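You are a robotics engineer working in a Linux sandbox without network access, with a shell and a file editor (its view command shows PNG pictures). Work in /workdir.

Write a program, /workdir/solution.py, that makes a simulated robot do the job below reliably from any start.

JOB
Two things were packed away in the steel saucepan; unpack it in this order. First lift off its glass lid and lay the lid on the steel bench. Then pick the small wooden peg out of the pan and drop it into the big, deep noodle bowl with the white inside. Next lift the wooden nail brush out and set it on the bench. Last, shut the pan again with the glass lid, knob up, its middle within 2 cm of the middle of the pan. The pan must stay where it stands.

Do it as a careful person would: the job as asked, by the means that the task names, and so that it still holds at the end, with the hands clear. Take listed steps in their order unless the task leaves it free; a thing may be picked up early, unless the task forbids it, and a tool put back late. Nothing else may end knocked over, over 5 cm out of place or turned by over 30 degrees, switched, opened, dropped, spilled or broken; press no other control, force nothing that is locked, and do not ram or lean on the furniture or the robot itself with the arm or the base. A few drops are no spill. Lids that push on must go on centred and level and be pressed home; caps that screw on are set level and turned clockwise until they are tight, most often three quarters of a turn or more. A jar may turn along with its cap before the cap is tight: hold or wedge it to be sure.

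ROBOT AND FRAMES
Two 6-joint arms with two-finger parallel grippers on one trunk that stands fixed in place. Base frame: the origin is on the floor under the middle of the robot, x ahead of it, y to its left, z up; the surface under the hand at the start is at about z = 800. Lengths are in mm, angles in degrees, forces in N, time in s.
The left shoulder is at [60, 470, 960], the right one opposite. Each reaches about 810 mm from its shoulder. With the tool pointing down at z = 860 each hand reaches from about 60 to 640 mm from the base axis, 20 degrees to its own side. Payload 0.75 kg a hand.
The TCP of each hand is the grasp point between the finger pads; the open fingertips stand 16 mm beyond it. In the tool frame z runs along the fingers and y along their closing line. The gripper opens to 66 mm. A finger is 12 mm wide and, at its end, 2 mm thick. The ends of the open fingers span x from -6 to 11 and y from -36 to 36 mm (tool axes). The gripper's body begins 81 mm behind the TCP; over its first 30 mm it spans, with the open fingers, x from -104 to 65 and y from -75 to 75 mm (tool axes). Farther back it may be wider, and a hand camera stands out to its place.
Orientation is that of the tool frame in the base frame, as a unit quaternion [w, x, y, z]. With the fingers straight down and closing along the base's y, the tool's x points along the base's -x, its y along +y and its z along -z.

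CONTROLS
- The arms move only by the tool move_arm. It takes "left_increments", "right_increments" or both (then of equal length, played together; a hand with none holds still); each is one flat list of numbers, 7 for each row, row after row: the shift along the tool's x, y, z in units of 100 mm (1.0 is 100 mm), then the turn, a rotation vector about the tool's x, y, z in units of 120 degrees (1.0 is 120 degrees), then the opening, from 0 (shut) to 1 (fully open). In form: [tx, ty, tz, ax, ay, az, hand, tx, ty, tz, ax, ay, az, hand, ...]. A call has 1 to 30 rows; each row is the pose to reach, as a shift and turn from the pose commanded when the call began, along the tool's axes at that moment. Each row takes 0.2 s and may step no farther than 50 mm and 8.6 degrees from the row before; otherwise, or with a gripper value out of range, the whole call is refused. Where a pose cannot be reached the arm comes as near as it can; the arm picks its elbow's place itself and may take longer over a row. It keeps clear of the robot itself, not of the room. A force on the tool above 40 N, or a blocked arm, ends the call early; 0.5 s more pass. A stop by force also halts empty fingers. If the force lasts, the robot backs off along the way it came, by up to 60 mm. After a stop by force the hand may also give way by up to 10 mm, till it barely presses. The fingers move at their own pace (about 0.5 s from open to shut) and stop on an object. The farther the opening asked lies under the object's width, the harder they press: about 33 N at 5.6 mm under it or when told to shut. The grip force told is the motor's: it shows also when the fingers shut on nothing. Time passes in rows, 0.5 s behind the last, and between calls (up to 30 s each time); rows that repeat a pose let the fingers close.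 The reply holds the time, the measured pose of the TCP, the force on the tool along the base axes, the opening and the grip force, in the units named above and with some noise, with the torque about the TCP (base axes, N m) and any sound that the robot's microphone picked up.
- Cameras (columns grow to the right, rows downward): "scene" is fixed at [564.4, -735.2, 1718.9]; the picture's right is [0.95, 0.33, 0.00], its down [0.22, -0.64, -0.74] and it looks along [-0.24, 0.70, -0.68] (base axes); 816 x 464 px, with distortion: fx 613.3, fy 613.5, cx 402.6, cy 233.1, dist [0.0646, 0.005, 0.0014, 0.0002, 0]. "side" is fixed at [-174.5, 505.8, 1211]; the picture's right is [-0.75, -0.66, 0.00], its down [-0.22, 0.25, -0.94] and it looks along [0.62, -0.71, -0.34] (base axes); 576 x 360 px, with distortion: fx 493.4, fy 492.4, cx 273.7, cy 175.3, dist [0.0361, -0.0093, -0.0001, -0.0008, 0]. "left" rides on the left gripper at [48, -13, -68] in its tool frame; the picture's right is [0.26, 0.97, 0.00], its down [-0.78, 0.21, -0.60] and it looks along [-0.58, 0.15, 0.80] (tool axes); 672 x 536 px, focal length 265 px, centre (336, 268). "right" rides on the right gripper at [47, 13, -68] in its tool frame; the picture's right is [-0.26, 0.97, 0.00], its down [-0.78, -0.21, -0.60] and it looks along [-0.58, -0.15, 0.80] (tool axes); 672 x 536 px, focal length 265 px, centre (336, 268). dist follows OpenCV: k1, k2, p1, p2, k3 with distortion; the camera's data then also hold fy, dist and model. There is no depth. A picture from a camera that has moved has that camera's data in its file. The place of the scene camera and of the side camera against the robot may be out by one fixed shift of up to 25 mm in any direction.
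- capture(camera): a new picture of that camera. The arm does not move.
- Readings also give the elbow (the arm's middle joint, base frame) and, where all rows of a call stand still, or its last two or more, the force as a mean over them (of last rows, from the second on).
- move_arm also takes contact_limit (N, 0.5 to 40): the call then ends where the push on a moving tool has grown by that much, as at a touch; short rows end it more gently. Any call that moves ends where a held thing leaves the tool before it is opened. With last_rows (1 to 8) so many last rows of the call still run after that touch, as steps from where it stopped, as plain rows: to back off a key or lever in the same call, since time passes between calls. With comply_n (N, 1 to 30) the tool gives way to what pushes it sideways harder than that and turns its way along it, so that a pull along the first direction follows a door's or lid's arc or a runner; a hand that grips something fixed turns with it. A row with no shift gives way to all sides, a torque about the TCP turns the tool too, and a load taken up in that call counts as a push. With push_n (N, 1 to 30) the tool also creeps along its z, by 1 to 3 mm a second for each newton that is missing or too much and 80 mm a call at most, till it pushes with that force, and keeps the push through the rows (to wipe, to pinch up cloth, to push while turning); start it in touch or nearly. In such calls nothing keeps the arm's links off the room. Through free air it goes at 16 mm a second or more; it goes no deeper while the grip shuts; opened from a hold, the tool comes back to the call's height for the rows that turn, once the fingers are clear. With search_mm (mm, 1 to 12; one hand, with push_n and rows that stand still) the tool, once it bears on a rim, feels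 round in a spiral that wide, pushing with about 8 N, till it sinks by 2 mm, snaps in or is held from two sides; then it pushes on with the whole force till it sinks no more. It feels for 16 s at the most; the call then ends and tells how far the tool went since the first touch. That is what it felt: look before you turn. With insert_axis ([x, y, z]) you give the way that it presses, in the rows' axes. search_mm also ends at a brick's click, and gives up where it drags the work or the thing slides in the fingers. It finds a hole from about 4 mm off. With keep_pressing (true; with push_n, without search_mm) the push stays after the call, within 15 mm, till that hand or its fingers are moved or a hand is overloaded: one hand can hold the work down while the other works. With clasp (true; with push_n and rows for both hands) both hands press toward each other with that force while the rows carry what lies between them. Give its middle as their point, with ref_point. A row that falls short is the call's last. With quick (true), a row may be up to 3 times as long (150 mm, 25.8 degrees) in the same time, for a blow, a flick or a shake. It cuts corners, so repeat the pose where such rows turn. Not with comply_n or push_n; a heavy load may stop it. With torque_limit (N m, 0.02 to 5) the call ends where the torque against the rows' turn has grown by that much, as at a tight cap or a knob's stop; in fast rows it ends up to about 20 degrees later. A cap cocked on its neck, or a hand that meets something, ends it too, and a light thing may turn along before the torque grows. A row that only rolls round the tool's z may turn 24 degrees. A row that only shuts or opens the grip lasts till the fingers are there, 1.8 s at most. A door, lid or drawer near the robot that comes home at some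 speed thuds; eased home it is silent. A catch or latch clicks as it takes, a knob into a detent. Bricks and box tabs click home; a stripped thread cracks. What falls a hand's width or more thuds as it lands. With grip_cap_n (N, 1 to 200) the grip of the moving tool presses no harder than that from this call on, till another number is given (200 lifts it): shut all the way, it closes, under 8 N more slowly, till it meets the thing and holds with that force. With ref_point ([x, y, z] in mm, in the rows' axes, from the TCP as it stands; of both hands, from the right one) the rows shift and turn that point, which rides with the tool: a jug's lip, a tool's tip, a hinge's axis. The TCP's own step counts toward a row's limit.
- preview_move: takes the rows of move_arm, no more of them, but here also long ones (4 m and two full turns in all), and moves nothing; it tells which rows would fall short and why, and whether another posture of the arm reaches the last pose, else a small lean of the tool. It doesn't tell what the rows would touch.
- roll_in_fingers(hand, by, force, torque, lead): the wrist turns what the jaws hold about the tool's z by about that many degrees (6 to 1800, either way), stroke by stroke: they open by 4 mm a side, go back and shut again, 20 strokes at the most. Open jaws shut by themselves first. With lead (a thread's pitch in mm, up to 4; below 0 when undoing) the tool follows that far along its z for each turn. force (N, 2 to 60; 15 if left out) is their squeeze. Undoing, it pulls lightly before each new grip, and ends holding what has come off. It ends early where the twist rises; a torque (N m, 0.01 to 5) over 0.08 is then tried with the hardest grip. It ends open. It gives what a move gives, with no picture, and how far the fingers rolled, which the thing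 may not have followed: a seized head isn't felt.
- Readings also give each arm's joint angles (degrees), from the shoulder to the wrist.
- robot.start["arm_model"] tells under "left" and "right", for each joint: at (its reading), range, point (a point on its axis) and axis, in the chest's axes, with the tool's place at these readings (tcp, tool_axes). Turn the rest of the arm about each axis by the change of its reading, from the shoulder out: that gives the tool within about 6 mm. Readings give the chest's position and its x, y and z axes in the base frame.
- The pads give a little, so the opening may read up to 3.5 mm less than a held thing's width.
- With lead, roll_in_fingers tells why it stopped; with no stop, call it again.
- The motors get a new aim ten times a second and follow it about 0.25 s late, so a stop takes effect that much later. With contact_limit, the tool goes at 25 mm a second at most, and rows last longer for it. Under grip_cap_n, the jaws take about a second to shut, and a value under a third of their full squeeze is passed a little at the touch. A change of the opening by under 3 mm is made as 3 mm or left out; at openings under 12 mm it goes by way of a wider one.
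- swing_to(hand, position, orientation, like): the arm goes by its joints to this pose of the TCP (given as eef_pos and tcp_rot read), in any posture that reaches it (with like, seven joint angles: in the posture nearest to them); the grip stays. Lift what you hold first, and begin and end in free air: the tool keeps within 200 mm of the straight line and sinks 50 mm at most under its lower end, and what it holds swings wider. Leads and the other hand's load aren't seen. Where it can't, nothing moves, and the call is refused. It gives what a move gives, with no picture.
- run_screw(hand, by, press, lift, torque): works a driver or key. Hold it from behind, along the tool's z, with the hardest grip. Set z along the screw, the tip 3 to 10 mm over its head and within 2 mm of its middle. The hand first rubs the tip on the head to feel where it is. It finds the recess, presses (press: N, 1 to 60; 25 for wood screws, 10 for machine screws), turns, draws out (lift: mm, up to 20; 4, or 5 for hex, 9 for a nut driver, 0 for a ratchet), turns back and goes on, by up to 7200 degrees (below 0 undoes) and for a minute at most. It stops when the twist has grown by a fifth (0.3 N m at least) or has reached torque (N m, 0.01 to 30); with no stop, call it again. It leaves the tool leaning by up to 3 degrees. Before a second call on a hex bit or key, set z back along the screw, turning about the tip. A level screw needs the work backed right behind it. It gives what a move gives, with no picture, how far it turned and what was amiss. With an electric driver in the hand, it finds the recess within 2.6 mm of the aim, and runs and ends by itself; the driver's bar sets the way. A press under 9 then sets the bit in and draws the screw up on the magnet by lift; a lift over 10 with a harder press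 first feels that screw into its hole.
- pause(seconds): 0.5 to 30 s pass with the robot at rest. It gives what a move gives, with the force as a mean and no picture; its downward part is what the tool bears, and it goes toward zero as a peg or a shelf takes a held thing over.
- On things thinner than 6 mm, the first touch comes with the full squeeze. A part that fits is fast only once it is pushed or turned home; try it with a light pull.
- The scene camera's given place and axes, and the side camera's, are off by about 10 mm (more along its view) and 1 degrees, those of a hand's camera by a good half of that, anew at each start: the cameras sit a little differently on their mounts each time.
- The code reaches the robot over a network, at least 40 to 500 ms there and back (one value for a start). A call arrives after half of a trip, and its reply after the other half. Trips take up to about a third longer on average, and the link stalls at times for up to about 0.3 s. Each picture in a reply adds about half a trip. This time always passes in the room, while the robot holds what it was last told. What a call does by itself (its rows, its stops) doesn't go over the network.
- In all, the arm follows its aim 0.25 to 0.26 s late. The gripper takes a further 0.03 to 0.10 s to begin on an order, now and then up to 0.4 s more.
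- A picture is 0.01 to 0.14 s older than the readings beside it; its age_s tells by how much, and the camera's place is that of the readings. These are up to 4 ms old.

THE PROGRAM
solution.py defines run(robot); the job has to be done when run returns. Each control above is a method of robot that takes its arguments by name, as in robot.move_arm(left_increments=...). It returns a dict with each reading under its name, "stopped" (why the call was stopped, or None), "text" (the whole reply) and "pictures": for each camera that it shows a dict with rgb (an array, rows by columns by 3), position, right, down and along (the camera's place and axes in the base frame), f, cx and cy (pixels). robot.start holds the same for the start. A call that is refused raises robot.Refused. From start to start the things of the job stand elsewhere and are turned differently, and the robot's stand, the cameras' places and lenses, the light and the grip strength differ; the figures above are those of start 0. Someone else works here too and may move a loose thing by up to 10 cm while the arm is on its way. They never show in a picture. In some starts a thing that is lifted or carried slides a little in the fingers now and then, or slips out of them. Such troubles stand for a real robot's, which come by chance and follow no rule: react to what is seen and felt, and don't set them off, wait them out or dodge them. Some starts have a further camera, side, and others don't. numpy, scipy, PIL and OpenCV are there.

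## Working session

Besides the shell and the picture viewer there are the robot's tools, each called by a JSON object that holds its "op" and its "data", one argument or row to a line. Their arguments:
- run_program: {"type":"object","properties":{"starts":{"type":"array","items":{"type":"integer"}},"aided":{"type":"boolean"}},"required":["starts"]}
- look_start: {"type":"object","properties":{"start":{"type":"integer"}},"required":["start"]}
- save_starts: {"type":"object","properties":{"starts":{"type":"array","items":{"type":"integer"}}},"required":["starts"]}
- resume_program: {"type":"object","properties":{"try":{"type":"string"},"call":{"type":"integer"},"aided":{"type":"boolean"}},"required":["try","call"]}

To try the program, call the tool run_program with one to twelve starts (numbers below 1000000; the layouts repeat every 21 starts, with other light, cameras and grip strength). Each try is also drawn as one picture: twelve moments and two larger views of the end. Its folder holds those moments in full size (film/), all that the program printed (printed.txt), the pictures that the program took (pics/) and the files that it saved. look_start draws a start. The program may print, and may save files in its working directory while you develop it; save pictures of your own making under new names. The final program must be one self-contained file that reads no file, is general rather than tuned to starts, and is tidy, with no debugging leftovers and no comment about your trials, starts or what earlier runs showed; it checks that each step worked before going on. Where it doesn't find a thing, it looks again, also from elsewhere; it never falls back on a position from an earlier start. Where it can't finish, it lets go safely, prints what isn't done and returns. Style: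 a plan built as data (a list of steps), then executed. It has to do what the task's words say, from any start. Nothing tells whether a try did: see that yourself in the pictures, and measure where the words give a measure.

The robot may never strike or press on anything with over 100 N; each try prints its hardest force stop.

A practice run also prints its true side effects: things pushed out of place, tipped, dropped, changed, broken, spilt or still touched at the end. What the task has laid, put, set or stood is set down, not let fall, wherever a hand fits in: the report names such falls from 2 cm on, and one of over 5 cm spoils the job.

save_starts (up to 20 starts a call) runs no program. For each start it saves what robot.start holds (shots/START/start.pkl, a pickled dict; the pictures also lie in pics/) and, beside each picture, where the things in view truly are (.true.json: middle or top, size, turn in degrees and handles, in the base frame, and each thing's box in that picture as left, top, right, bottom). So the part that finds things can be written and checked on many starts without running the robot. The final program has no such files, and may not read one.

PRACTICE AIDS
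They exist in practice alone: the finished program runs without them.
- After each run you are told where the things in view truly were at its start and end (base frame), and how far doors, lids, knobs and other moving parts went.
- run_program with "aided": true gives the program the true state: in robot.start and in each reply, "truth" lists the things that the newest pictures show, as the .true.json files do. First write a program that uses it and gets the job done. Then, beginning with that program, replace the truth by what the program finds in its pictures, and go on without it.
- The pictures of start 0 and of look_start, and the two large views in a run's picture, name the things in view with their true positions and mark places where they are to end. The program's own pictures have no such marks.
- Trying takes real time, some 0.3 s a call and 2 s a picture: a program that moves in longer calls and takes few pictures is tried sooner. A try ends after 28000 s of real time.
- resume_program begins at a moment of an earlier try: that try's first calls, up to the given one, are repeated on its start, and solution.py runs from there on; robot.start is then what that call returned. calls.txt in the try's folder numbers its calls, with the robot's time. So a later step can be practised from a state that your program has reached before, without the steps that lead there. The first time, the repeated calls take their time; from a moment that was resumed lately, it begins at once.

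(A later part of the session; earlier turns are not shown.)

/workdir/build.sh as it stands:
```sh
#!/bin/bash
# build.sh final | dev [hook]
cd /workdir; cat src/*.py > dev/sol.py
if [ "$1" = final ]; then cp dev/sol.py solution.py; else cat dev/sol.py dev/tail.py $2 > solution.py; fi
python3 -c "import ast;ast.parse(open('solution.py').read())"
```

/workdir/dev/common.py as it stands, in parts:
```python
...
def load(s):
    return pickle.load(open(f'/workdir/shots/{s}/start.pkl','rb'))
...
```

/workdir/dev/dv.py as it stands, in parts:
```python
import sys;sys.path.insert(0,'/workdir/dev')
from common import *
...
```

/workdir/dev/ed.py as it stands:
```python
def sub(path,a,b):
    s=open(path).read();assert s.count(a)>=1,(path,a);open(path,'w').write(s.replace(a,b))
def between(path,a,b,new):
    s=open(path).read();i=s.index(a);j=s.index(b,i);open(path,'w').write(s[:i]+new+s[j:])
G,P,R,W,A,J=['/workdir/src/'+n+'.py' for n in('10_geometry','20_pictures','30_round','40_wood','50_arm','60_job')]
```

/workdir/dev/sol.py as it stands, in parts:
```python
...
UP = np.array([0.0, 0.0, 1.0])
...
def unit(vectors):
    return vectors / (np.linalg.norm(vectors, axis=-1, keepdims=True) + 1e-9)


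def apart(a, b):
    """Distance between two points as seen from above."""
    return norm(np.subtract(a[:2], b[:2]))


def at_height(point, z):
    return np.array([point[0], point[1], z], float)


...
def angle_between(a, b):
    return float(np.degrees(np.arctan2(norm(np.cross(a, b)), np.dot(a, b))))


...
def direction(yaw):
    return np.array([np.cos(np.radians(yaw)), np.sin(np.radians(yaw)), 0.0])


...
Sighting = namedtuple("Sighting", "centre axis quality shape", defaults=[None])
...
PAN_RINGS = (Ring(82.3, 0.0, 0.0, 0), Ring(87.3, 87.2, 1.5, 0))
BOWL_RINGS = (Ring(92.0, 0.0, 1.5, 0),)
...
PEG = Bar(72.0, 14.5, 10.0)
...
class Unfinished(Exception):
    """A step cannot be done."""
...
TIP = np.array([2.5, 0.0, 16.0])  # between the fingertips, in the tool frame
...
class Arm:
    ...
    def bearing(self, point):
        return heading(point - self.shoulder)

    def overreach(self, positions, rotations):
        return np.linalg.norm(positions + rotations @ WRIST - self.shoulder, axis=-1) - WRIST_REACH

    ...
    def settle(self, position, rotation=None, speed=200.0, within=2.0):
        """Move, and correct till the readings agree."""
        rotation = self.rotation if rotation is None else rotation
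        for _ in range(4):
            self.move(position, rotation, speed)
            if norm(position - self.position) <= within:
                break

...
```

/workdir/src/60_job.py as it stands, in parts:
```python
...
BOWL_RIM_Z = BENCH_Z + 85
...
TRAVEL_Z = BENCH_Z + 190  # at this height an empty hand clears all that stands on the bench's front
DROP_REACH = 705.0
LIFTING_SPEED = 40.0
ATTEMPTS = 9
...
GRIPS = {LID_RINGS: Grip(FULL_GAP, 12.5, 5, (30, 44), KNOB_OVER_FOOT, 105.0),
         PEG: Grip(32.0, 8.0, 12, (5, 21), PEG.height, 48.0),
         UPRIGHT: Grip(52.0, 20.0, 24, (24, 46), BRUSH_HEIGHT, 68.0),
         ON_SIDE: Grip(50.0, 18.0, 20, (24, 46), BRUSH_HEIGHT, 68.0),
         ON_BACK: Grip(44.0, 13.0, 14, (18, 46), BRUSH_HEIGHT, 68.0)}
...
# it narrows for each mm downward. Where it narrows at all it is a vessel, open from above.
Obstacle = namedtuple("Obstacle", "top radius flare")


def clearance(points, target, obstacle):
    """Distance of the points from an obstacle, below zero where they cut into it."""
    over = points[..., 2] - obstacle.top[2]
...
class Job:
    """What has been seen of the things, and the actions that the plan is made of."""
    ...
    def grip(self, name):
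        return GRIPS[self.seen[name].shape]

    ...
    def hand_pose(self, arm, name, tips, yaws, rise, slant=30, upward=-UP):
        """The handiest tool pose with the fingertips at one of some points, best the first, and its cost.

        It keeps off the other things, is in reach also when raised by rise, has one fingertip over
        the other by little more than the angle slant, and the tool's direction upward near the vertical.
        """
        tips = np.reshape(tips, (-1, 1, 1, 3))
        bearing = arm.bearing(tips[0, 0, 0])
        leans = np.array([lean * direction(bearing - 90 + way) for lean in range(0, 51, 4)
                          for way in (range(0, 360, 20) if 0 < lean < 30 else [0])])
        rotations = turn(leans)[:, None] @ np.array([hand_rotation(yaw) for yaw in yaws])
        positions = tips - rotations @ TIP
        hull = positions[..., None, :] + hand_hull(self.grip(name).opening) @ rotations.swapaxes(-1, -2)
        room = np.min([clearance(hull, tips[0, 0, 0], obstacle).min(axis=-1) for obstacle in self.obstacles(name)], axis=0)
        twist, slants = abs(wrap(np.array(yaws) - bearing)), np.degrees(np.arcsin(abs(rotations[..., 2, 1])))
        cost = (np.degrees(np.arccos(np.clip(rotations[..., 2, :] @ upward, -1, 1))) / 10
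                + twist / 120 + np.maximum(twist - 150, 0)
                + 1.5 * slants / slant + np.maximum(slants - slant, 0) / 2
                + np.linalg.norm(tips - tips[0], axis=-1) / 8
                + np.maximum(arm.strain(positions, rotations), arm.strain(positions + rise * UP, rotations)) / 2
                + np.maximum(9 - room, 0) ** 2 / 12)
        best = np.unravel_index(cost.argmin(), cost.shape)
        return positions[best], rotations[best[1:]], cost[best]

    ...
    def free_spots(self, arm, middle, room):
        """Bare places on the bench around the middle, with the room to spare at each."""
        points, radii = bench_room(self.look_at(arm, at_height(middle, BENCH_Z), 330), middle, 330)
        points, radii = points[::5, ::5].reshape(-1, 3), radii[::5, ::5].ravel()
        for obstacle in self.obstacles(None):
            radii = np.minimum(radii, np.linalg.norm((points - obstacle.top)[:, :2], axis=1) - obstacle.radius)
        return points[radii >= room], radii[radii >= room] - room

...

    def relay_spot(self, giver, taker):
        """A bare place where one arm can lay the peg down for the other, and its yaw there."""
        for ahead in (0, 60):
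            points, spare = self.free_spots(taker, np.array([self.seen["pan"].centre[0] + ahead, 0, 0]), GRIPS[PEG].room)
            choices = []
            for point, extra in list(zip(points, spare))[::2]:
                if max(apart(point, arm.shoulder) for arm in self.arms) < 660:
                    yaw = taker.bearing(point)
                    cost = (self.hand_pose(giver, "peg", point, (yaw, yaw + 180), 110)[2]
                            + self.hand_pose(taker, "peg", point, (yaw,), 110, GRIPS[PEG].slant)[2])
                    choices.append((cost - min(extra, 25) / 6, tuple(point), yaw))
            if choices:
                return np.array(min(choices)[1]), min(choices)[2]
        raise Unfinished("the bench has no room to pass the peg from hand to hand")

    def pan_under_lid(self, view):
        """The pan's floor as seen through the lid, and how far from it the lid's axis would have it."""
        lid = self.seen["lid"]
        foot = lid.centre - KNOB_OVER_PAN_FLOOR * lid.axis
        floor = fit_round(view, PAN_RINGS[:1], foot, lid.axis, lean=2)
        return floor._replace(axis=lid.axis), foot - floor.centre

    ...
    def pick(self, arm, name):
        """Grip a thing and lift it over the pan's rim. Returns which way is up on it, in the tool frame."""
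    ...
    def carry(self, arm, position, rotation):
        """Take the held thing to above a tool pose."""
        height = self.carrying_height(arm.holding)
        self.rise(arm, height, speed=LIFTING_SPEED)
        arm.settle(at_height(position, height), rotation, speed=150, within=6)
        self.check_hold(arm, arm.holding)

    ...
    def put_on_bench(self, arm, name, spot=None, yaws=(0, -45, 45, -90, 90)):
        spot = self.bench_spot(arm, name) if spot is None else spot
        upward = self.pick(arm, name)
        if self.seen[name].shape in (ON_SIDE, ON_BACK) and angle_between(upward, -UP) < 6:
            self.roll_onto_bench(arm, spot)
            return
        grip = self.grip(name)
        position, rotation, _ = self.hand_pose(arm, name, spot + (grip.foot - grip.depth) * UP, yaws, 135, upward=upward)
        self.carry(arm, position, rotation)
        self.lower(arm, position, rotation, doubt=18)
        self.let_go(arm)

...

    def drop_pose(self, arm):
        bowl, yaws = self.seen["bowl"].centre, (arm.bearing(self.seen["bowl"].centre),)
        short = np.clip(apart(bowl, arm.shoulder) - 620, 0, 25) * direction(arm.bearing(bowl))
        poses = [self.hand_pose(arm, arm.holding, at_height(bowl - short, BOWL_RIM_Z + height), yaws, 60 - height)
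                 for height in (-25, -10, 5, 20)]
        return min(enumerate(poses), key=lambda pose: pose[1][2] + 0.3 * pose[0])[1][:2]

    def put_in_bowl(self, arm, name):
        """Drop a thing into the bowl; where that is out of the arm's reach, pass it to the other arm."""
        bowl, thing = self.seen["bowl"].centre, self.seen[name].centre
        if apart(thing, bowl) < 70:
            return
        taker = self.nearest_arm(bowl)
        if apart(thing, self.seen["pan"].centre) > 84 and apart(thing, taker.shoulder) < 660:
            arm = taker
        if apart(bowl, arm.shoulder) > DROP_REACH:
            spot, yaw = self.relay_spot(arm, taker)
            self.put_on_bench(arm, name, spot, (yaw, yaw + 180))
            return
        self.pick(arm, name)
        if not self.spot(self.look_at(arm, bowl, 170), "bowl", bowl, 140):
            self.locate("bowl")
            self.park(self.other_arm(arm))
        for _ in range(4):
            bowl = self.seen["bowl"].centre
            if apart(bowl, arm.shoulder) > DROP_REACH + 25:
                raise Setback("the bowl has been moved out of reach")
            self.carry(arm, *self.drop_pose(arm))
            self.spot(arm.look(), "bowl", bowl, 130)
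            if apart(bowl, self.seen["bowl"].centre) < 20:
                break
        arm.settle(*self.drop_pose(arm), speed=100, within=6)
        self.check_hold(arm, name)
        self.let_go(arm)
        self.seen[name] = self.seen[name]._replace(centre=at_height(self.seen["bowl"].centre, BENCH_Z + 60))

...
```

View /workdir/v/a.png

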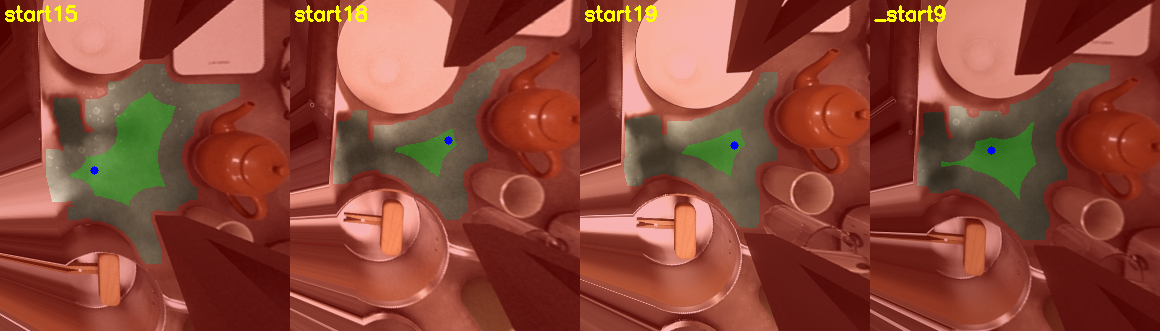

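View /workdir/runs/016_start19/film.png

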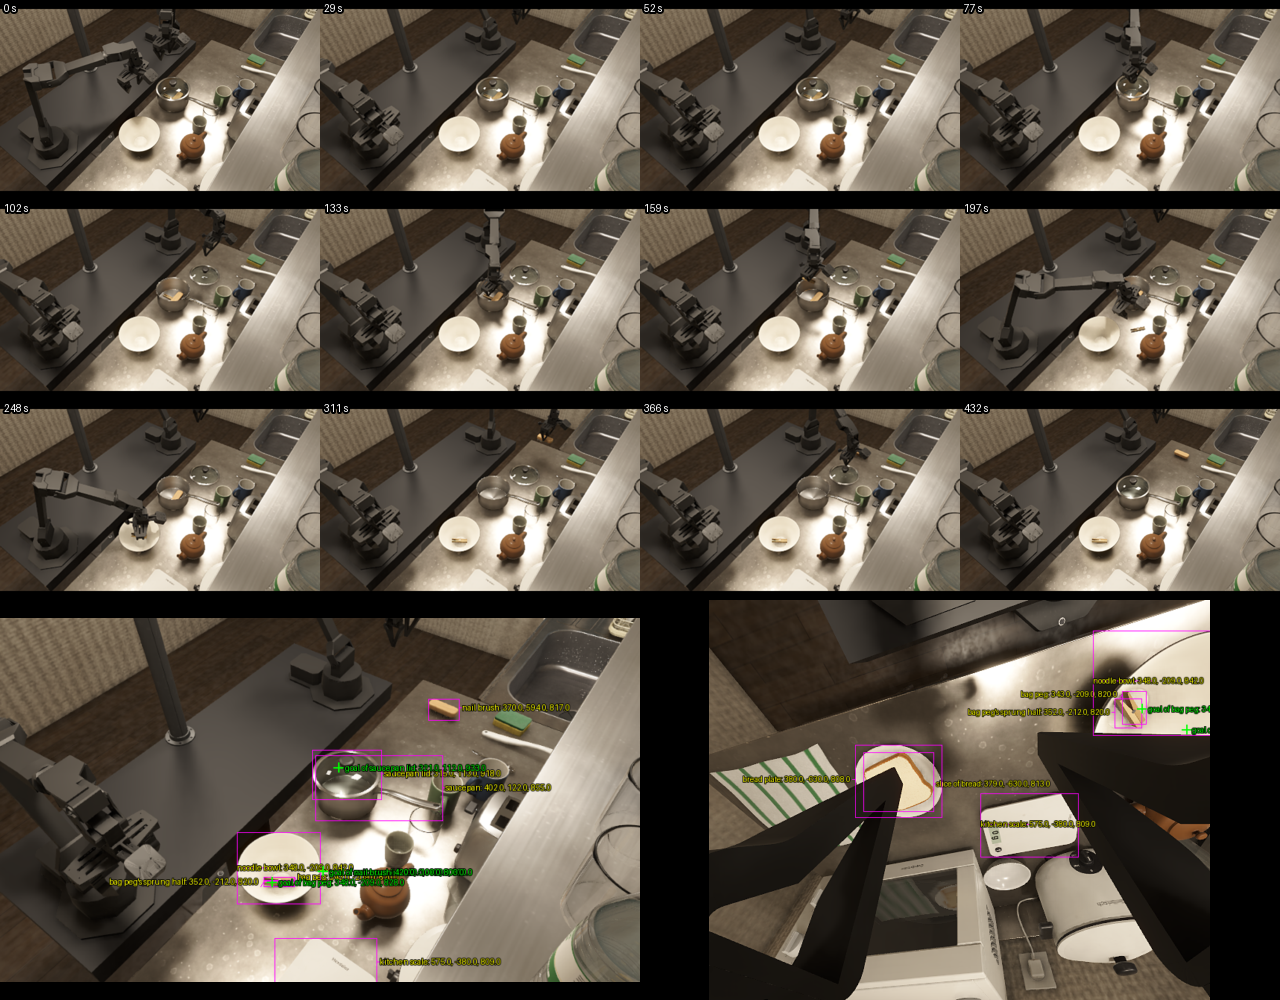

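```bash
cd /workdir && cat > /tmp/e.py <<'E'
import sys;sys.path.insert(0,'/workdir/dev')
from ed import *
sub(J,'for lean in range(0, 51, 4)','for lean in range(0, 77, 4)')
sub(J,'''        """The handiest tool pose with the fingertips at one of some points, best the first, and its cost.
''','''        """The handiest tool pose with the fingertips at one of some points, best the first.
''')
sub(J,'return positions[best], rotations[best[1:]], cost[best]','return Pose(positions[best], rotations[best[1:]], cost[best], room[best])')
sub(J,'''Obstacle = namedtuple("Obstacle", "top radius flare")
''','''Obstacle = namedtuple("Obstacle", "top radius flare")

# A tool pose, how awkward it is, and by how much the hand clears the obstacles in it.
Pose = namedtuple("Pose", "position rotation cost room")
''')
sub(J,'position, rotation, _ = self.hand_pose(arm, name, spot + (grip.foot - grip.depth) * UP, yaws, 135, upward=upward)','position, rotation = self.hand_pose(arm, name, spot + (grip.foot - grip.depth) * UP, yaws, 135, upward=upward)[:2]')
between(J,'    def drop_pose(','    def put_in_bowl(','''    def drop_pose(self, arm):
        """The tool pose as low over the bowl's middle as the arm reaches."""
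        bowl = self.seen["bowl"].centre
        tips = [at_height(bowl - short * direction(arm.bearing(bowl)), BOWL_RIM_Z + height)
                for height in range(-25, 70, 10) for short in (0, 12, 24, 34)]
        return self.hand_pose(arm, "peg", tips, (arm.bearing(bowl),), 20)

''')
sub(J,'self.carry(arm, *self.drop_pose(arm))','self.carry(arm, *self.drop_pose(arm)[:2])')
sub(J,'arm.settle(*self.drop_pose(arm), speed','arm.settle(*self.drop_pose(arm)[:2], speed')
E
python3 /tmp/e.py; ./build.sh dev; cat > dev/lay.py <<'E'
import sys,json;sys.path.insert(0,'/workdir/dev')
from dv import *
class Rb: pass
def job_at(s):
    r=Rb();r.start=pickle.load(open(f'/workdir/shots/{s}/start.pkl','rb'));r.start['pictures']={};j=Job(r);T={}
    for f in glob.glob(f'/workdir/shots/{s}/pics/*.true.json'):
        x=json.load(open(f));x=x if type(x)==list else x.get('things',x)
        for t in x: T[t['name']]=t
    p=at_height(np.array(T['saucepan']['centre'])-[80,0,0],809)
    j.seen['pan']=Sighting(p,unit(np.array([-.058,0,1])),1,PAN_RINGS)
    j.seen['bowl']=Sighting(at_height(T['noodle bowl']['centre'],885),UP,1,BOWL_RINGS)
    j.seen['peg']=Sighting(p,direction(90),1,PEG)
    return j
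if __name__=='__main__':
  for s in range(21):
    j=job_at(s);L,R=j.arms;b=j.seen['bowl'].centre;p=j.seen['pan'].centre;d=j.drop_pose(L);tip=d.position+d.rotation@TIP
    line=(s,p[:2],b[:2],round(apart(b,L.shoulder)),'drop z%.0f short %.0f lean %.0f room %.0f over %.0f/%.0f'%(tip[2],apart(tip,b),angle_between(d.rotation[:,2],-UP),d.room,L.overreach(d.position,d.rotation),L.overreach(at_height(d.position,956),d.rotation)))
    if apart(b,L.shoulder)>700:
        C=[]
        for x in np.arange(p[0]-30,p[0]+120,20):
            for y in np.arange(-200,60,20):
                pt=np.array([x,y,800.]);yaw=R.bearing(pt)
                if min(apart(pt,b)-95,apart(pt,p)-90)<48 or apart(pt,L.shoulder)>720: continue
                g=j.hand_pose(L,'peg',pt,(yaw,yaw+180),110);t=j.hand_pose(R,'peg',pt,(yaw,),110,12)
                C.append((round(g.cost+t.cost,1),x,y,round(g.room),round(t.room),round(angle_between(g.rotation[:,2],-UP))))
        line+=('relay',np.array(min(C)))
    print(*line)
E
python3 dev/lay.py
```

```text
0 [329. 150.] [359. -77.] 624 drop z860 short 0 lean 28 room 21 over -18/2
1 [329. 150.] [ 321. -244.] 760 drop z900 short 34 lean 56 room 15 over 2/9 relay [  2. 299. -40.  18.  12.  12.]
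2 [329. 150.] [ 328. -165.] 689 drop z870 short 12 lean 40 room 12 over -4/10
3 [329. 150.] [ 360. -121.] 663 drop z860 short 0 lean 36 room 8 over -7/10
4 [329. 150.] [ 323. -146.] 670 drop z860 short 12 lean 36 room 8 over -12/6
5 [329. 200.] [349. -45.] 591 drop z860 short 0 lean 16 room 39 over -5/16
6 [379. 150.] [ 401. -217.] 767 drop z900 short 34 lean 60 room 9 over -0/6 relay [  3.2 349.  -40.    9.   12.   20. ]
7 [329. 150.] [ 328. -125.] 652 drop z860 short 0 lean 32 room 14 over -3/15
8 [429. 150.] [ 423. -330.] 878 drop z930 short 34 lean 76 room 8 over 86/87 relay [  4.9 399.  -40.   12.   29.   24. ]
9 [329. 150.] [ 350. -212.] 741 drop z890 short 34 lean 52 room 12 over -8/1 relay [  2. 299. -40.  18.  12.  12.]
10 [329. 150.] [ 313. -244.] 758 drop z900 short 34 lean 56 room 15 over -1/6 relay [  2. 299. -40.  18.  12.  12.]
11 [379. 200.] [ 368. -145.] 688 drop z870 short 12 lean 40 room 12 over -6/9
12 [329. 150.] [ 369. -184.] 723 drop z880 short 24 lean 48 room 9 over -6/6 relay [  2. 299. -40.  18.  12.  12.]
13 [329. 200.] [ 328. -122.] 650 drop z860 short 0 lean 32 room 14 over -6/12
14 [329. 200.] [ 308. -267.] 778 drop z900 short 34 lean 60 room 9 over 10/16 relay [  1.2 299.   20.   26.   26.    0. ]
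15 [329. 200.] [ 335. -250.] 771 drop z900 short 34 lean 60 room 9 over 3/9 relay [  1.2 299.   20.   26.   26.    0. ]
16 [329. 200.] [366. -20.] 578 drop z860 short 0 lean 16 room 39 over -18/4
17 [379. 200.] [ 363. -110.] 654 drop z860 short 0 lean 36 room 8 over -15/2
18 [329. 100.] [ 325. -195.] 716 drop z880 short 12 lean 48 room 9 over -1/10 relay [  6.9 299.  -40.    5.    7.   28. ]
19 [329. 100.] [ 348. -209.] 738 drop z880 short 34 lean 48 room 9 over -1/10 relay [  6.9 299.  -40.    5.    7.   28. ]
20 [329. 100.] [ 313. -179.] 697 drop z870 short 24 lean 40 room 12 over -9/6
```

```bash
cd /workdir && cat > /tmp/e.py <<'E'
import sys;sys.path.insert(0,'/workdir/dev')
from ed import *
sub(J,'DROP_REACH = 705.0\n','EASY_DROP_REACH, UTMOST_DROP_REACH = 750.0, 795.0  # from the shoulder to the bowl\'s middle\n')
between(J,'    def relay_spot(','    def pan_under_lid(','''    def relay_spot(self, giver, taker):
        """A bare place where one arm can lay the peg down for the other, and the yaws for that, if any."""
        for ahead, aside in ((0, 0), (60, 90)):
            middle = np.array([self.seen["pan"].centre[0] + ahead, aside * taker.outward, 0])
            points, spare = self.free_spots(taker, middle, GRIPS[PEG].room)
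            choices = []
            for (point, extra), swing in product(list(zip(points, spare))[::3], (0, 60, -60)):
                if max(apart(point, arm.shoulder) for arm in self.arms) < 700:
                    yaws = taker.bearing(point) + swing, taker.bearing(point) + swing + 180
                    giving = self.hand_pose(giver, "peg", point, yaws, 135)
                    taking = self.hand_pose(taker, "peg", point, yaws, 110, GRIPS[PEG].slant)
                    if min(giving.room, taking.room) > 6:
                        choices.append((giving.cost + taking.cost - min(extra, 25) / 8, tuple(point), yaws))
            if choices:
                return np.array(min(choices)[1]), min(choices)[2]
        return None

''')
between(J,'        if apart(thing, self.seen["pan"].centre) > 84 and apart','        self.pick(arm, name)\n        if not self.spot','''        if apart(thing, self.seen["pan"].centre) > 84 and apart(thing, taker.shoulder) < 700:
            arm = taker
        relay = apart(bowl, arm.shoulder) > EASY_DROP_REACH and self.relay_spot(arm, taker)
        if relay:
            self.put_on_bench(arm, name, *relay)
            return
        if apart(bowl, arm.shoulder) > UTMOST_DROP_REACH:
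            raise Unfinished(f"the bench has no room to pass the {name} from hand to hand")
''')
sub(J,'> DROP_REACH + 25:','> UTMOST_DROP_REACH:')
E
python3 /tmp/e.py; ./build.sh dev; cat > /tmp/t.py <<'E'
import sys,time;sys.path.insert(0,'/workdir/dev')
from lay import *
for s,b in ((18,(370,-269)),(19,(420,-245)),(19,(330,-285)),(6,(450,-230)),(8,(440,-235)),(8,(500,-280)),(9,(400,-255))):
    j=job_at(s);L,R=j.arms;j.seen['bowl']=j.seen['bowl']._replace(centre=at_height(b,885));p=j.seen['pan'].centre;C=[];t0=time.time()
    for x in np.arange(p[0]-25,p[0]+120,20):
        for y in np.arange(-200,60,20):
          for sw in(0,60,-60):
            pt=np.array([x,y,800.]);yaw=R.bearing(pt)+sw
            if min(apart(pt,b)-95,apart(pt,p)-90)<48 or apart(pt,L.shoulder)>700: continue
            g=j.hand_pose(L,'peg',pt,(yaw,yaw+180),135);t=j.hand_pose(R,'peg',pt,(yaw,yaw+180),110,12)
            C.append((round(g.cost+t.cost,1),x,y,sw,round(g.room),round(t.room),round(angle_between(g.rotation[:,2],-UP))))
    G=[c for c in C if min(c[4:6])>6]
    print(s,round(apart(b,L.shoulder)),len(G),len(C),np.array(sorted(G)[:1]),np.array(sorted(G,key=lambda c:-c[1])[:1]),round(time.time()-t0,1))
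E
python3 /tmp/t.py
```

```text
18 801 53 135 [[   3.4  304.  -100.    60.    16.    19.    28. ]] [[  15.6  444.  -100.     0.    20.    19.    44. ]] 0.6
19 800 43 126 [[   3.4  304.  -100.    60.    16.    19.    28. ]] [[   9.2  444.  -100.    60.    30.    10.    44. ]] 0.6
19 802 65 147 [[   3.4  304.  -100.    60.    16.    19.    28. ]] [[  15.6  444.  -100.     0.    20.    50.    44. ]] 0.6
6 801 80 144 [[  2.6 354.  -40.   60.   17.   13.   20. ]] [[ 20.9 494.  -60.   60.   40.    7.   44. ]] 0.6
8 801 45 120 [[  4.6 404.  -80.   60.   45.   12.   36. ]] [[ 25.9 544.  -20.  -60.    8.   44.   44. ]] 0.4
8 869 72 138 [[  4.6 404.  -80.   60.   45.   37.   36. ]] [[ 25.9 544.  -20.  -60.    8.   61.   44. ]] 0.5
9 801 130 174 [[  2.1 304.  -20.   60.    9.   12.   12. ]] [[  15.8  444.  -100.     0.    63.     7.    44. ]] 0.6
```

{"op": "run_program", "data": {
  "starts": [18,19,22,27,29,30,33],
  "aided": true
}}

```text
start 18: the program ran to its end; ended at 392 s after 247 calls; force stops 0; side effects: nail brush was dropped, not set down; nail brush was let fall 10 cm into its place; picture: runs/017_start18/film.png
truly, at the start (base frame, mm): saucepan lid middle [323.0, 100.0, 920.0], turned 0.0 degrees; steel bench top [420.0, -100.0, 800.0], turned -90.0 degrees; bag peg middle [300.0, 104.0, 813.0], turned -90.0 degrees; noodle bowl middle [325.0, -195.0, 842.0], turned 58.0 degrees; nail brush middle [351.0, 100.0, 828.0], turned -90.0 degrees; saucepan middle [409.0, 100.0, 858.0], turned 0.0 degrees; bag peg's sprung half middle [305.0, 96.0, 813.0], turned to -0.0 degrees (shut 0.0, open 15.0); teapot lid middle [570.0, -108.0, 903.0], turned 80.0 degrees; handleless tea cup middle [535.0, 15.0, 839.0], turned -90.0 degrees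; teapot middle [570.0, -110.0, 847.0], turned 80.0 degrees; tumbler middle [550.0, 100.0, 846.0], turned -90.0 degrees; mug middle [550.0, 225.0, 847.0], turned -70.0 degrees
truly, at the end (base frame, mm): saucepan lid middle [322.0, 99.0, 920.0], turned 9.0 degrees; steel bench top [420.0, -100.0, 800.0], turned -90.0 degrees; bag peg middle [324.0, -190.0, 820.0], turned -169.0 degrees; noodle bowl middle [325.0, -195.0, 842.0], turned 58.0 degrees; nail brush middle [377.0, 596.0, 817.0], turned -17.0 degrees; saucepan middle [409.0, 100.0, 858.0], turned 0.0 degrees; slice of bread middle [379.0, -630.0, 813.0]; bread plate middle [380.0, -630.0, 808.0], turned -90.0 degrees; bag peg's sprung half middle [317.0, -197.0, 819.0], turned to -0.0 degrees (shut 0.0, open 15.0); kitchen scale middle [575.0, -380.0, 809.0], turned 0.0 degrees
truly, parts that move: bag peg's sprung half turns from 0 (shut) to 15 (open) degrees: -0 at the start, -0 to -0 on the way, -0 at the end; toaster cancel button slides from 0 (shut) to 2 (open) mm: -0 at the start, -0 to -0 on the way, -0 at the end; toaster browning dial turns from 0 (shut) to 250 (open) degrees: 100 at the start, 100 to 100 on the way, 100 at the end; rice cooker heat dial turns from 210 (shut) to 0 (open) degrees: 210 at the start, 210 to 210 on the way, 210 at the end; kitchen scale tare button slides from 0 (shut) to 2 (open) mm: -0 at the start, -0 to -0 on the way, -0 at the end; top bench unit drawer slides from 0 (shut) to 605 (open) mm: 0 at the start, 0 to 0 on the way, 0 at the end; kettle switch turns from 0 (shut) to 14 (open) degrees: 0 at the start, 0 to 0 on the way, 0 at the end; second bench unit drawer slides from 0 (shut) to 605 (open) mm: 0 at the start, 0 to 0 on the way, 0 at the end
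Trying again: stopped in row 18 (left hand): the held thing left the tool; the commanded pose is now the measured one
The nail brush is on the bench, but not on its bristles

start 19: the program ran to its end; ended at 312 s after 192 calls; force stops 0; side effects: none; picture: runs/017_start19/film.png
truly, at the start (base frame, mm): saucepan lid middle [323.0, 100.0, 920.0], turned 0.0 degrees; steel bench top [420.0, -100.0, 800.0], turned -90.0 degrees; bag peg middle [300.0, 104.0, 813.0], turned -90.0 degrees; noodle bowl middle [348.0, -209.0, 842.0], turned 156.0 degrees; nail brush middle [351.0, 100.0, 828.0], turned -90.0 degrees; saucepan middle [409.0, 100.0, 858.0], turned 0.0 degrees; bag peg's sprung half middle [305.0, 96.0, 813.0], turned to -0.0 degrees (shut 0.0, open 15.0); teapot lid middle [570.0, -108.0, 903.0], turned 80.0 degrees; teapot middle [570.0, -110.0, 847.0], turned 80.0 degrees; handleless tea cup middle [535.0, 15.0, 839.0], turned -90.0 degrees; tumbler middle [550.0, 100.0, 846.0], turned -90.0 degrees; mug middle [550.0, 225.0, 847.0], turned -70.0 degrees
truly, at the end (base frame, mm): saucepan lid middle [322.0, 99.0, 920.0], turned 5.0 degrees; steel bench top [420.0, -100.0, 800.0], turned -90.0 degrees; bag peg middle [352.0, -212.0, 819.0], turned -173.0 degrees; noodle bowl middle [348.0, -209.0, 842.0], turned 156.0 degrees; nail brush middle [370.0, 583.0, 817.0], turned -1.0 degrees; saucepan middle [408.0, 100.0, 858.0], turned 0.0 degrees; slice of bread middle [379.0, -630.0, 813.0]; bread plate middle [380.0, -630.0, 808.0], turned -90.0 degrees; bag peg's sprung half middle [344.0, -218.0, 820.0], turned to -0.0 degrees (shut 0.0, open 15.0); kitchen scale middle [575.0, -380.0, 809.0], turned 0.0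 degrees
truly, parts that move: bag peg's sprung half turns from 0 (shut) to 15 (open) degrees: -0 at the start, -0 to -0 on the way, -0 at the end; toaster cancel button slides from 0 (shut) to 2 (open) mm: -0 at the start, -0 to -0 on the way, -0 at the end; toaster browning dial turns from 0 (shut) to 250 (open) degrees: 100 at the start, 100 to 100 on the way, 100 at the end; rice cooker heat dial turns from 210 (shut) to 0 (open) degrees: 210 at the start, 210 to 210 on the way, 210 at the end; kitchen scale tare button slides from 0 (shut) to 2 (open) mm: -0 at the start, -0 to -0 on the way, -0 at the end; kettle switch turns from 0 (shut) to 14 (open) degrees: 0 at the start, 0 to 0 on the way, 0 at the end

start 22: the program ran to its end; ended at 474 s after 300 calls; force stops 0; side effects: none; picture: runs/017_start22/film.png
truly, at the start (base frame, mm): saucepan lid middle [323.0, 150.0, 920.0], turned 0.0 degrees; steel bench top [420.0, -50.0, 800.0], turned -90.0 degrees; bag peg middle [300.0, 154.0, 813.0], turned -90.0 degrees; noodle bowl middle [321.0, -244.0, 842.0], turned -98.0 degrees; nail brush middle [351.0, 150.0, 828.0], turned -90.0 degrees; saucepan middle [409.0, 150.0, 858.0], turned 0.0 degrees; bag peg's sprung half middle [305.0, 146.0, 813.0], turned to -0.0 degrees (shut 0.0, open 15.0); teapot lid middle [570.0, -58.0, 903.0], turned 80.0 degrees; tumbler middle [550.0, 150.0, 846.0], turned -90.0 degrees; handleless tea cup middle [535.0, 65.0, 839.0], turned -90.0 degrees; teapot middle [570.0, -60.0, 847.0], turned 80.0 degrees; mug middle [550.0, 275.0, 847.0], turned -70.0 degrees; toaster browning dial middle [647.0, 160.0, 838.0], turned to 100.0 degrees (shut 0.0, open 250.0); toaster cancel button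 middle [650.0, 220.0, 838.0], slid to -0.0 (shut 0.0, open 2.0)
truly, at the end (base frame, mm): saucepan lid middle [322.0, 149.0, 920.0], turned -3.0 degrees; steel bench top [420.0, -50.0, 800.0], turned -90.0 degrees; bag peg middle [326.0, -244.0, 819.0], turned 126.0 degrees; noodle bowl middle [321.0, -244.0, 842.0], turned -98.0 degrees; nail brush middle [372.0, 663.0, 817.0], turned 177.0 degrees; saucepan middle [409.0, 150.0, 858.0], turned 0.0 degrees; slice of bread middle [379.0, -580.0, 813.0]; bread plate middle [380.0, -580.0, 808.0], turned -90.0 degrees; bag peg's sprung half middle [317.0, -241.0, 818.0], turned to -0.0 degrees (shut 0.0, open 15.0); mug middle [550.0, 275.0, 847.0], turned -70.0 degrees; mug middle [610.0, 390.0, 847.0], turned -120.0 degrees
truly, parts that move: bag peg's sprung half turns from 0 (shut) to 15 (open) degrees: -0 at the start, -0 to -0 on the way, -0 at the end; toaster browning dial turns from 0 (shut) to 250 (open) degrees: 100 at the start, 100 to 100 on the way, 100 at the end; toaster cancel button slides from 0 (shut) to 2 (open) mm: -0 at the start, -0 to -0 on the way, -0 at the end; microwave door turns from 0 (shut) to 100 (open) degrees: 0 at the start, 0 to 0 on the way, 0 at the end; rice cooker heat dial turns from 210 (shut) to 0 (open) degrees: 210 at the start, 210 to 210 on the way, 210 at the end; kitchen scale tare button slides from 0 (shut) to 2 (open) mm: -0 at the start, -0 to -0 on the way, -0 at the end; kettle switch turns from 0 (shut) to 14 (open) degrees: 0 at the start, 0 to 0 on the way, 0 at the end; soap dispenser pump slides from 0 (shut) to 13 (open) mm: -0 at the start, -0 to -0 on the way, -0 at the end
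Trying again: stopped in row 14 (left hand): the held thing left the tool; the commanded pose is now the measured one
The nail brush is on the bench, but not on its bristles

start 27: the program ran to its end; ended at 431 s after 250 calls; force stops 0; side effects: none; picture: runs/017_start27/film.png
truly, at the start (base frame, mm): saucepan lid middle [373.0, 150.0, 920.0], turned 0.0 degrees; steel bench top [470.0, -50.0, 800.0], turned -90.0 degrees; bag peg middle [350.0, 154.0, 813.0], turned -90.0 degrees; noodle bowl middle [401.0, -217.0, 842.0], turned 104.0 degrees; nail brush middle [401.0, 150.0, 828.0], turned -90.0 degrees; saucepan middle [459.0, 150.0, 858.0], turned 0.0 degrees; bag peg's sprung half middle [355.0, 146.0, 813.0], turned to -0.0 degrees (shut 0.0, open 15.0); mug middle [600.0, 275.0, 847.0], turned -70.0 degrees; tumbler middle [600.0, 150.0, 846.0], turned -90.0 degrees; handleless tea cup middle [585.0, 65.0, 839.0], turned -90.0 degrees; teapot lid middle [620.0, -58.0, 903.0], turned 80.0 degrees; teapot middle [620.0, -60.0, 847.0], turned 80.0 degrees; toaster cancel button middle [700.0, 220.0, 838.0], slid to -0.0 (shut 0.0, open 2.0); toaster browning dial middle [697.0, 160.0, 838.0], turned to 100.0 degrees (shut 0.0, open 250.0); mug middle [660.0, 390.0, 847.0], turned -120.0 degrees
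truly, at the end (base frame, mm): saucepan lid middle [372.0, 150.0, 920.0], turned 6.0 degrees; steel bench top [470.0, -50.0, 800.0], turned -90.0 degrees; bag peg middle [403.0, -218.0, 821.0], turned 130.0 degrees; noodle bowl middle [401.0, -217.0, 842.0], turned 104.0 degrees; nail brush middle [416.0, 631.0, 817.0], turned 45.0 degrees; saucepan middle [459.0, 150.0, 858.0], turned 0.0 degrees; slice of bread middle [429.0, -580.0, 813.0]; bread plate middle [430.0, -580.0, 808.0], turned -90.0 degrees; bag peg's sprung half middle [394.0, -215.0, 821.0], turned to -0.0 degrees (shut 0.0, open 15.0)
truly, parts that move: bag peg's sprung half turns from 0 (shut) to 15 (open) degrees: -0 at the start, -0 to -0 on the way, -0 at the end; toaster cancel button slides from 0 (shut) to 2 (open) mm: -0 at the start, -0 to -0 on the way, -0 at the end; toaster browning dial turns from 0 (shut) to 250 (open) degrees: 100 at the start, 100 to 100 on the way, 100 at the end; rice cooker heat dial turns from 210 (shut) to 0 (open) degrees: 210 at the start, 210 to 210 on the way, 210 at the end; kitchen scale tare button slides from 0 (shut) to 2 (open) mm: -0 at the start, -0 to -0 on the way, -0 at the end; top bench unit drawer slides from 0 (shut) to 605 (open) mm: 0 at the start, 0 to 0 on the way, 0 at the end; kettle switch turns from 0 (shut) to 14 (open) degrees: 0 at the start, 0 to 0 on the way, 0 at the end

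start 29: the program ran to its end; ended at 416 s after 264 calls; force stops 0; side effects: none; picture: runs/017_start29/film.png
truly, at the start (base frame, mm): saucepan lid middle [423.0, 150.0, 920.0], turned 0.0 degrees; steel bench top [520.0, -50.0, 800.0], turned -90.0 degrees; bag peg middle [400.0, 154.0, 813.0], turned -90.0 degrees; noodle bowl middle [423.0, -330.0, 842.0], turned -104.0 degrees; nail brush middle [451.0, 150.0, 828.0], turned -90.0 degrees; saucepan middle [509.0, 150.0, 858.0], turned 0.0 degrees; bag peg's sprung half middle [405.0, 146.0, 813.0], turned to -0.0 degrees (shut 0.0, open 15.0); teapot lid middle [670.0, -58.0, 903.0], turned 80.0 degrees; handleless tea cup middle [635.0, 65.0, 839.0], turned -90.0 degrees; tumbler middle [650.0, 150.0, 846.0], turned -90.0 degrees; mug middle [650.0, 275.0, 847.0], turned -70.0 degrees
truly, at the end (base frame, mm): saucepan lid middle [422.0, 151.0, 920.0], turned 6.0 degrees; steel bench top [520.0, -50.0, 800.0], turned -90.0 degrees; bag peg middle [423.0, -338.0, 821.0], turned 116.0 degrees; noodle bowl middle [423.0, -330.0, 842.0], turned -104.0 degrees; nail brush middle [479.0, 639.0, 817.0], turned -1.0 degrees; saucepan middle [509.0, 150.0, 858.0], turned 0.0 degrees; bag peg's sprung half middle [415.0, -333.0, 821.0], turned to -0.0 degrees (shut 0.0, open 15.0); slice of bread middle [479.0, -581.0, 813.0]; bread plate middle [480.0, -580.0, 808.0], turned -90.0 degrees
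truly, parts that move: bag peg's sprung half turns from 0 (shut) to 15 (open) degrees: -0 at the start, -0 to -0 on the way, -0 at the end; toaster browning dial turns from 0 (shut) to 250 (open) degrees: 100 at the start, 100 to 100 on the way, 100 at the end; toaster cancel button slides from 0 (shut) to 2 (open) mm: -0 at the start, -0 to -0 on the way, -0 at the end; kitchen scale tare button slides from 0 (shut) to 2 (open) mm: -0 at the start, -0 to -0 on the way, -0 at the end; rice cooker heat dial turns from 210 (shut) to 0 (open) degrees: 210 at the start, 210 to 210 on the way, 210 at the end; microwave door turns from 0 (shut) to 100 (open) degrees: 0 at the start, 0 to 0 on the way, 0 at the end; top bench unit drawer slides from 0 (shut) to 605 (open) mm: 0 at the start, 0 to 0 on the way, 0 at the end; kettle switch turns from 0 (shut) to 14 (open) degrees: 0 at the start, 0 to 0 on the way, 0 at the end
Trying again: stopped in row 12 (left hand): the held thing left the tool; the commanded pose is now the measured one

start 30: the program ran to its end; ended at 341 s after 206 calls; force stops 0; side effects: none; picture: runs/017_start30/film.png
truly, at the start (base frame, mm): saucepan lid middle [323.0, 150.0, 920.0], turned 0.0 degrees; steel bench top [420.0, -50.0, 800.0], turned -90.0 degrees; bag peg middle [300.0, 154.0, 813.0], turned -90.0 degrees; noodle bowl middle [350.0, -212.0, 842.0], turned 92.0 degrees; nail brush middle [351.0, 150.0, 828.0], turned -90.0 degrees; saucepan middle [409.0, 150.0, 858.0], turned 0.0 degrees; bag peg's sprung half middle [305.0, 146.0, 813.0], turned to -0.0 degrees (shut 0.0, open 15.0); tumbler middle [550.0, 150.0, 846.0], turned -90.0 degrees; handleless tea cup middle [535.0, 65.0, 839.0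], turned -90.0 degrees; mug middle [550.0, 275.0, 847.0], turned -70.0 degrees; teapot lid middle [570.0, -58.0, 903.0], turned 80.0 degrees; teapot middle [570.0, -60.0, 847.0], turned 80.0 degrees; toaster browning dial middle [647.0, 160.0, 838.0], turned to 100.0 degrees (shut 0.0, open 250.0); toaster cancel button middle [650.0, 220.0, 838.0], slid to -0.0 (shut 0.0, open 2.0); mug middle [610.0, 390.0, 847.0], turned -120.0 degrees
truly, at the end (base frame, mm): saucepan lid middle [322.0, 149.0, 920.0], turned 7.0 degrees; steel bench top [420.0, -50.0, 800.0], turned -90.0 degrees; bag peg middle [355.0, -213.0, 821.0], turned -147.0 degrees; noodle bowl middle [350.0, -212.0, 842.0], turned 92.0 degrees; nail brush middle [378.0, 610.0, 817.0], turned 42.0 degrees; saucepan middle [409.0, 150.0, 858.0], turned 0.0 degrees; slice of bread middle [379.0, -580.0, 813.0]; bread plate middle [380.0, -580.0, 808.0], turned -90.0 degrees; bag peg's sprung half middle [351.0, -222.0, 820.0], turned to -0.0 degrees (shut 0.0, open 15.0); mug middle [550.0, 275.0, 847.0], turned -70.0 degrees; mug middle [610.0, 390.0, 847.0], turned -120.0 degrees
truly, parts that move: bag peg's sprung half turns from 0 (shut) to 15 (open) degrees: -0 at the start, -0 to -0 on the way, -0 at the end; toaster browning dial turns from 0 (shut) to 250 (open) degrees: 100 at the start, 100 to 100 on the way, 100 at the end; toaster cancel button slides from 0 (shut) to 2 (open) mm: -0 at the start, -0 to -0 on the way, -0 at the end; microwave door turns from 0 (shut) to 100 (open) degrees: 0 at the start, 0 to 0 on the way, 0 at the end; rice cooker heat dial turns from 210 (shut) to 0 (open) degrees: 210 at the start, 210 to 210 on the way, 210 at the end; kitchen scale tare button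 slides from 0 (shut) to 2 (open) mm: -0 at the start, -0 to -0 on the way, -0 at the end; top bench unit drawer slides from 0 (shut) to 605 (open) mm: 0 at the start, 0 to 0 on the way, 0 at the end; kettle switch turns from 0 (shut) to 14 (open) degrees: 0 at the start, 0 to 0 on the way, 0 at the end
Trying again: stopped in row 19 (left hand): the held thing left the tool; the commanded pose is now the measured one

start 33: the program ran to its end; ended at 347 s after 226 calls; force stops 0; side effects: none; picture: runs/017_start33/film.png
truly, at the start (base frame, mm): saucepan lid middle [323.0, 150.0, 920.0], turned 0.0 degrees; steel bench top [420.0, -50.0, 800.0], turned -90.0 degrees; bag peg middle [300.0, 154.0, 813.0], turned -90.0 degrees; noodle bowl middle [369.0, -184.0, 842.0], turned -91.0 degrees; nail brush middle [351.0, 150.0, 828.0], turned -90.0 degrees; saucepan middle [409.0, 150.0, 858.0], turned 0.0 degrees; bag peg's sprung half middle [305.0, 146.0, 813.0], turned to -0.0 degrees (shut 0.0, open 15.0); teapot lid middle [570.0, -58.0, 903.0], turned 80.0 degrees; teapot middle [570.0, -60.0, 847.0], turned 80.0 degrees; handleless tea cup middle [535.0, 65.0, 839.0], turned -90.0 degrees; tumbler middle [550.0, 150.0, 846.0], turned -90.0 degrees; mug middle [550.0, 275.0, 847.0], turned -70.0 degrees; toaster browning dial middle [647.0, 160.0, 838.0], turned to 100.0 degrees (shut 0.0, open 250.0); toaster cancel button middle [650.0, 220.0, 838.0], slid to -0.0 (shut 0.0, open 2.0)
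truly, at the end (base frame, mm): saucepan lid middle [322.0, 151.0, 920.0], turned -4.0 degrees; steel bench top [420.0, -50.0, 800.0], turned -90.0 degrees; bag peg middle [375.0, -186.0, 820.0], turned -158.0 degrees; noodle bowl middle [369.0, -184.0, 842.0], turned -91.0 degrees; nail brush middle [379.0, 611.0, 817.0], turned 46.0 degrees; saucepan middle [408.0, 150.0, 858.0], turned 0.0 degrees; slice of bread middle [379.0, -580.0, 813.0]; bread plate middle [380.0, -580.0, 808.0], turned -90.0 degrees; bag peg's sprung half middle [369.0, -194.0, 820.0], turned to -0.0 degrees (shut 0.0, open 15.0); mug middle [550.0, 275.0, 847.0], turned -70.0 degrees; mug middle [610.0, 390.0, 847.0], turned -120.0 degrees; microwave door middle [628.0, -654.0, 941.0], turned to 0.0 degrees (shut 0.0, open 100.0)
truly, parts that move: bag peg's sprung half turns from 0 (shut) to 15 (open) degrees: -0 at the start, -0 to -0 on the way, -0 at the end; toaster browning dial turns from 0 (shut) to 250 (open) degrees: 100 at the start, 100 to 100 on the way, 100 at the end; toaster cancel button slides from 0 (shut) to 2 (open) mm: -0 at the start, -0 to -0 on the way, -0 at the end; microwave door turns from 0 (shut) to 100 (open) degrees: 0 at the start, 0 to 0 on the way, 0 at the end; rice cooker heat dial turns from 210 (shut) to 0 (open) degrees: 210 at the start, 210 to 210 on the way, 210 at the end; kitchen scale tare button slides from 0 (shut) to 2 (open) mm: -0 at the start, -0 to -0 on the way, -0 at the end; kettle switch turns from 0 (shut) to 14 (open) degrees: 0 at the start, 0 to 0 on the way, 0 at the end; kettle lid turns from 0 (shut) to 82 (open) degrees: -0 at the start, -0 to -0 on the way, -0 at the end
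Trying again: stopped in row 16 (left hand): the held thing left the tool; the commanded pose is now the measured one
Trying again: the lid is no longer where it was
```

```bash
cd /workdir && python3 dev/ev.py '017*' | cut -c1-150
```

```text
== 017_start18
 #94 146s peg [  9 -30 -51] -> [ 324 -190  820] yaw -169.0 tilt 11 | l z893 [ 311 -156  893] yaw -68 lean 45 gap 32.2 
 #127 205s lid [-1 -4  0] -> [368 373 829] yaw 5.0 tilt 0 | l z949 [364 486 951] yaw -18 lean 6 gap 0.0 stopped in row 18 (l
 #127 205s brush [ 133  595 -103] -> [481 696 818] yaw -55.0 tilt 180 | l z949 [364 486 951] yaw -18 lean 6 gap 0.0 stopped in row 18 (l
 #161 257s brush [ 2  5 -1] -> [374 580 822] yaw -17.0 tilt 113 | l z835 [385 603 836] yaw -17 lean 58 gap 34.0 
 #162 258s brush [ 2  8 -4] -> [376 588 818] yaw -17.0 tilt 90 | l z836 [387 611 836] yaw -17 lean 58 gap 34.0 
 #201 316s brush [ 3  6 -1] -> [375 588 821] yaw -17.0 tilt 21 | l z830 [386 605 832] yaw -17 lean 57 gap 40.0 
 #202 318s brush [ 2  8 -4] -> [377 596 817] yaw -17.0 tilt 0 | l z832 [389 614 831] yaw -17 lean 57 gap 40.0 
== 017_start19
 #96 154s peg [ 15 -41 -60] -> [ 352 -212  819] yaw -173.0 tilt 10 | l z893 [ 333 -165  893] yaw -67 lean 47 gap 32.1 
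== 017_start22
 #104 158s peg [ 3  1 -3] -> [395 -69 805] yaw -155.0 tilt 0 | l z818 [390 -70 819] yaw -70 lean 39 gap 31.7 
 #144 224s peg [  1   2 -37] -> [ 326 -244  819] yaw 126.0 tilt 10 | r z875 [ 325 -244  875] yaw 41 lean 3 gap 32.3 
 #173 270s brush [ 6 11  1] -> [357 161 829] yaw -88.0 tilt 74 | l z838 [348 147 917] yaw -91 lean 5 gap 0.0 stopped in row 14 (l
 #251 393s brush [ 1 -3 -3] -> [371 648 822] yaw 177.0 tilt 41 | l z827 [366 660 827] yaw 175 lean 55 gap 40.3 
 #252 394s brush [ 0 10 -2] -> [371 658 820] yaw 177.0 tilt 15 | l z827 [368 669 826] yaw 176 lean 55 gap 40.3 
 #253 396s brush [ 1  4 -1] -> [372 662 819] yaw 176.0 tilt 8 | l z826 [369 676 826] yaw 176 lean 55 gap 40.3 
== 017_start27
 #110 192s peg [ 5 -3 -6] -> [371 -10 805] yaw 147.0 tilt 0 | l z816 [350 -16 820] yaw -123 lean 30 gap 31.4 
 #149 259s peg [ -1  -1 -38] -> [ 403 -218  821] yaw 130.0 tilt 4 | r z877 [ 398 -215  875] yaw 37 lean 6 gap 32.2 
 #207 364s lid [-1 55 -1] -> [414 465 829] yaw 1.0 tilt 0 | l z952 [418 406 899] yaw -0 lean 3 gap 65.9 
 #208 364s lid [ 0 11  0] -> [414 476 829] yaw 1.0 tilt 0 | l z899 [418 406 899] yaw -0 lean 3 gap 65.9 
== 017_start29
 #150 241s peg [ -6  -2 -38] -> [ 423 -338  821] yaw 116.0 tilt 8 | r z876 [ 429 -329  875] yaw 21 lean 4 gap 32.2 
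 #222 353s lid [ 0 -6 -3] -> [469 413 829] yaw 2.0 tilt 0 | l z856 [471 418 929] yaw 0 lean 1 gap 0.0 stopped in row 12 (l
== 017_start30
 #92 149s peg [ 19 -35 -71] -> [ 355 -213  821] yaw -147.0 tilt 15 | l z911 [ 331 -171  910] yaw -67 lean 53 gap 32.3 
 #159 268s lid [-11  17  -1] -> [364 420 829] yaw 6.0 tilt 0 | l z855 [376 401 973] yaw 0 lean 1 gap 0.0 stopped in row 19 (l
== 017_start33
 #94 142s peg [ 12 -27 -62] -> [ 375 -186  820] yaw -158.0 tilt 10 | l z892 [ 355 -157  892] yaw -65 lean 47 gap 32.2 
 #127 195s brush [-22  -5  -1] -> [329 145 827] yaw -106.0 tilt 3 | l z838 [351 147 932] yaw -91 lean 3 gap 0.0 stopped in row 16 (l
 #179 281s lid [ 34 -45  -1] -> [386 346 829] yaw 1.0 tilt 0 | l z950 [356 395 899] yaw 1 lean 2 gap 66.0 
 #180 282s lid [  9 -12   0] -> [395 334 829] yaw 1.0 tilt 0 | l z899 [355 392 896] yaw 0 lean 2 gap 66.0 
```

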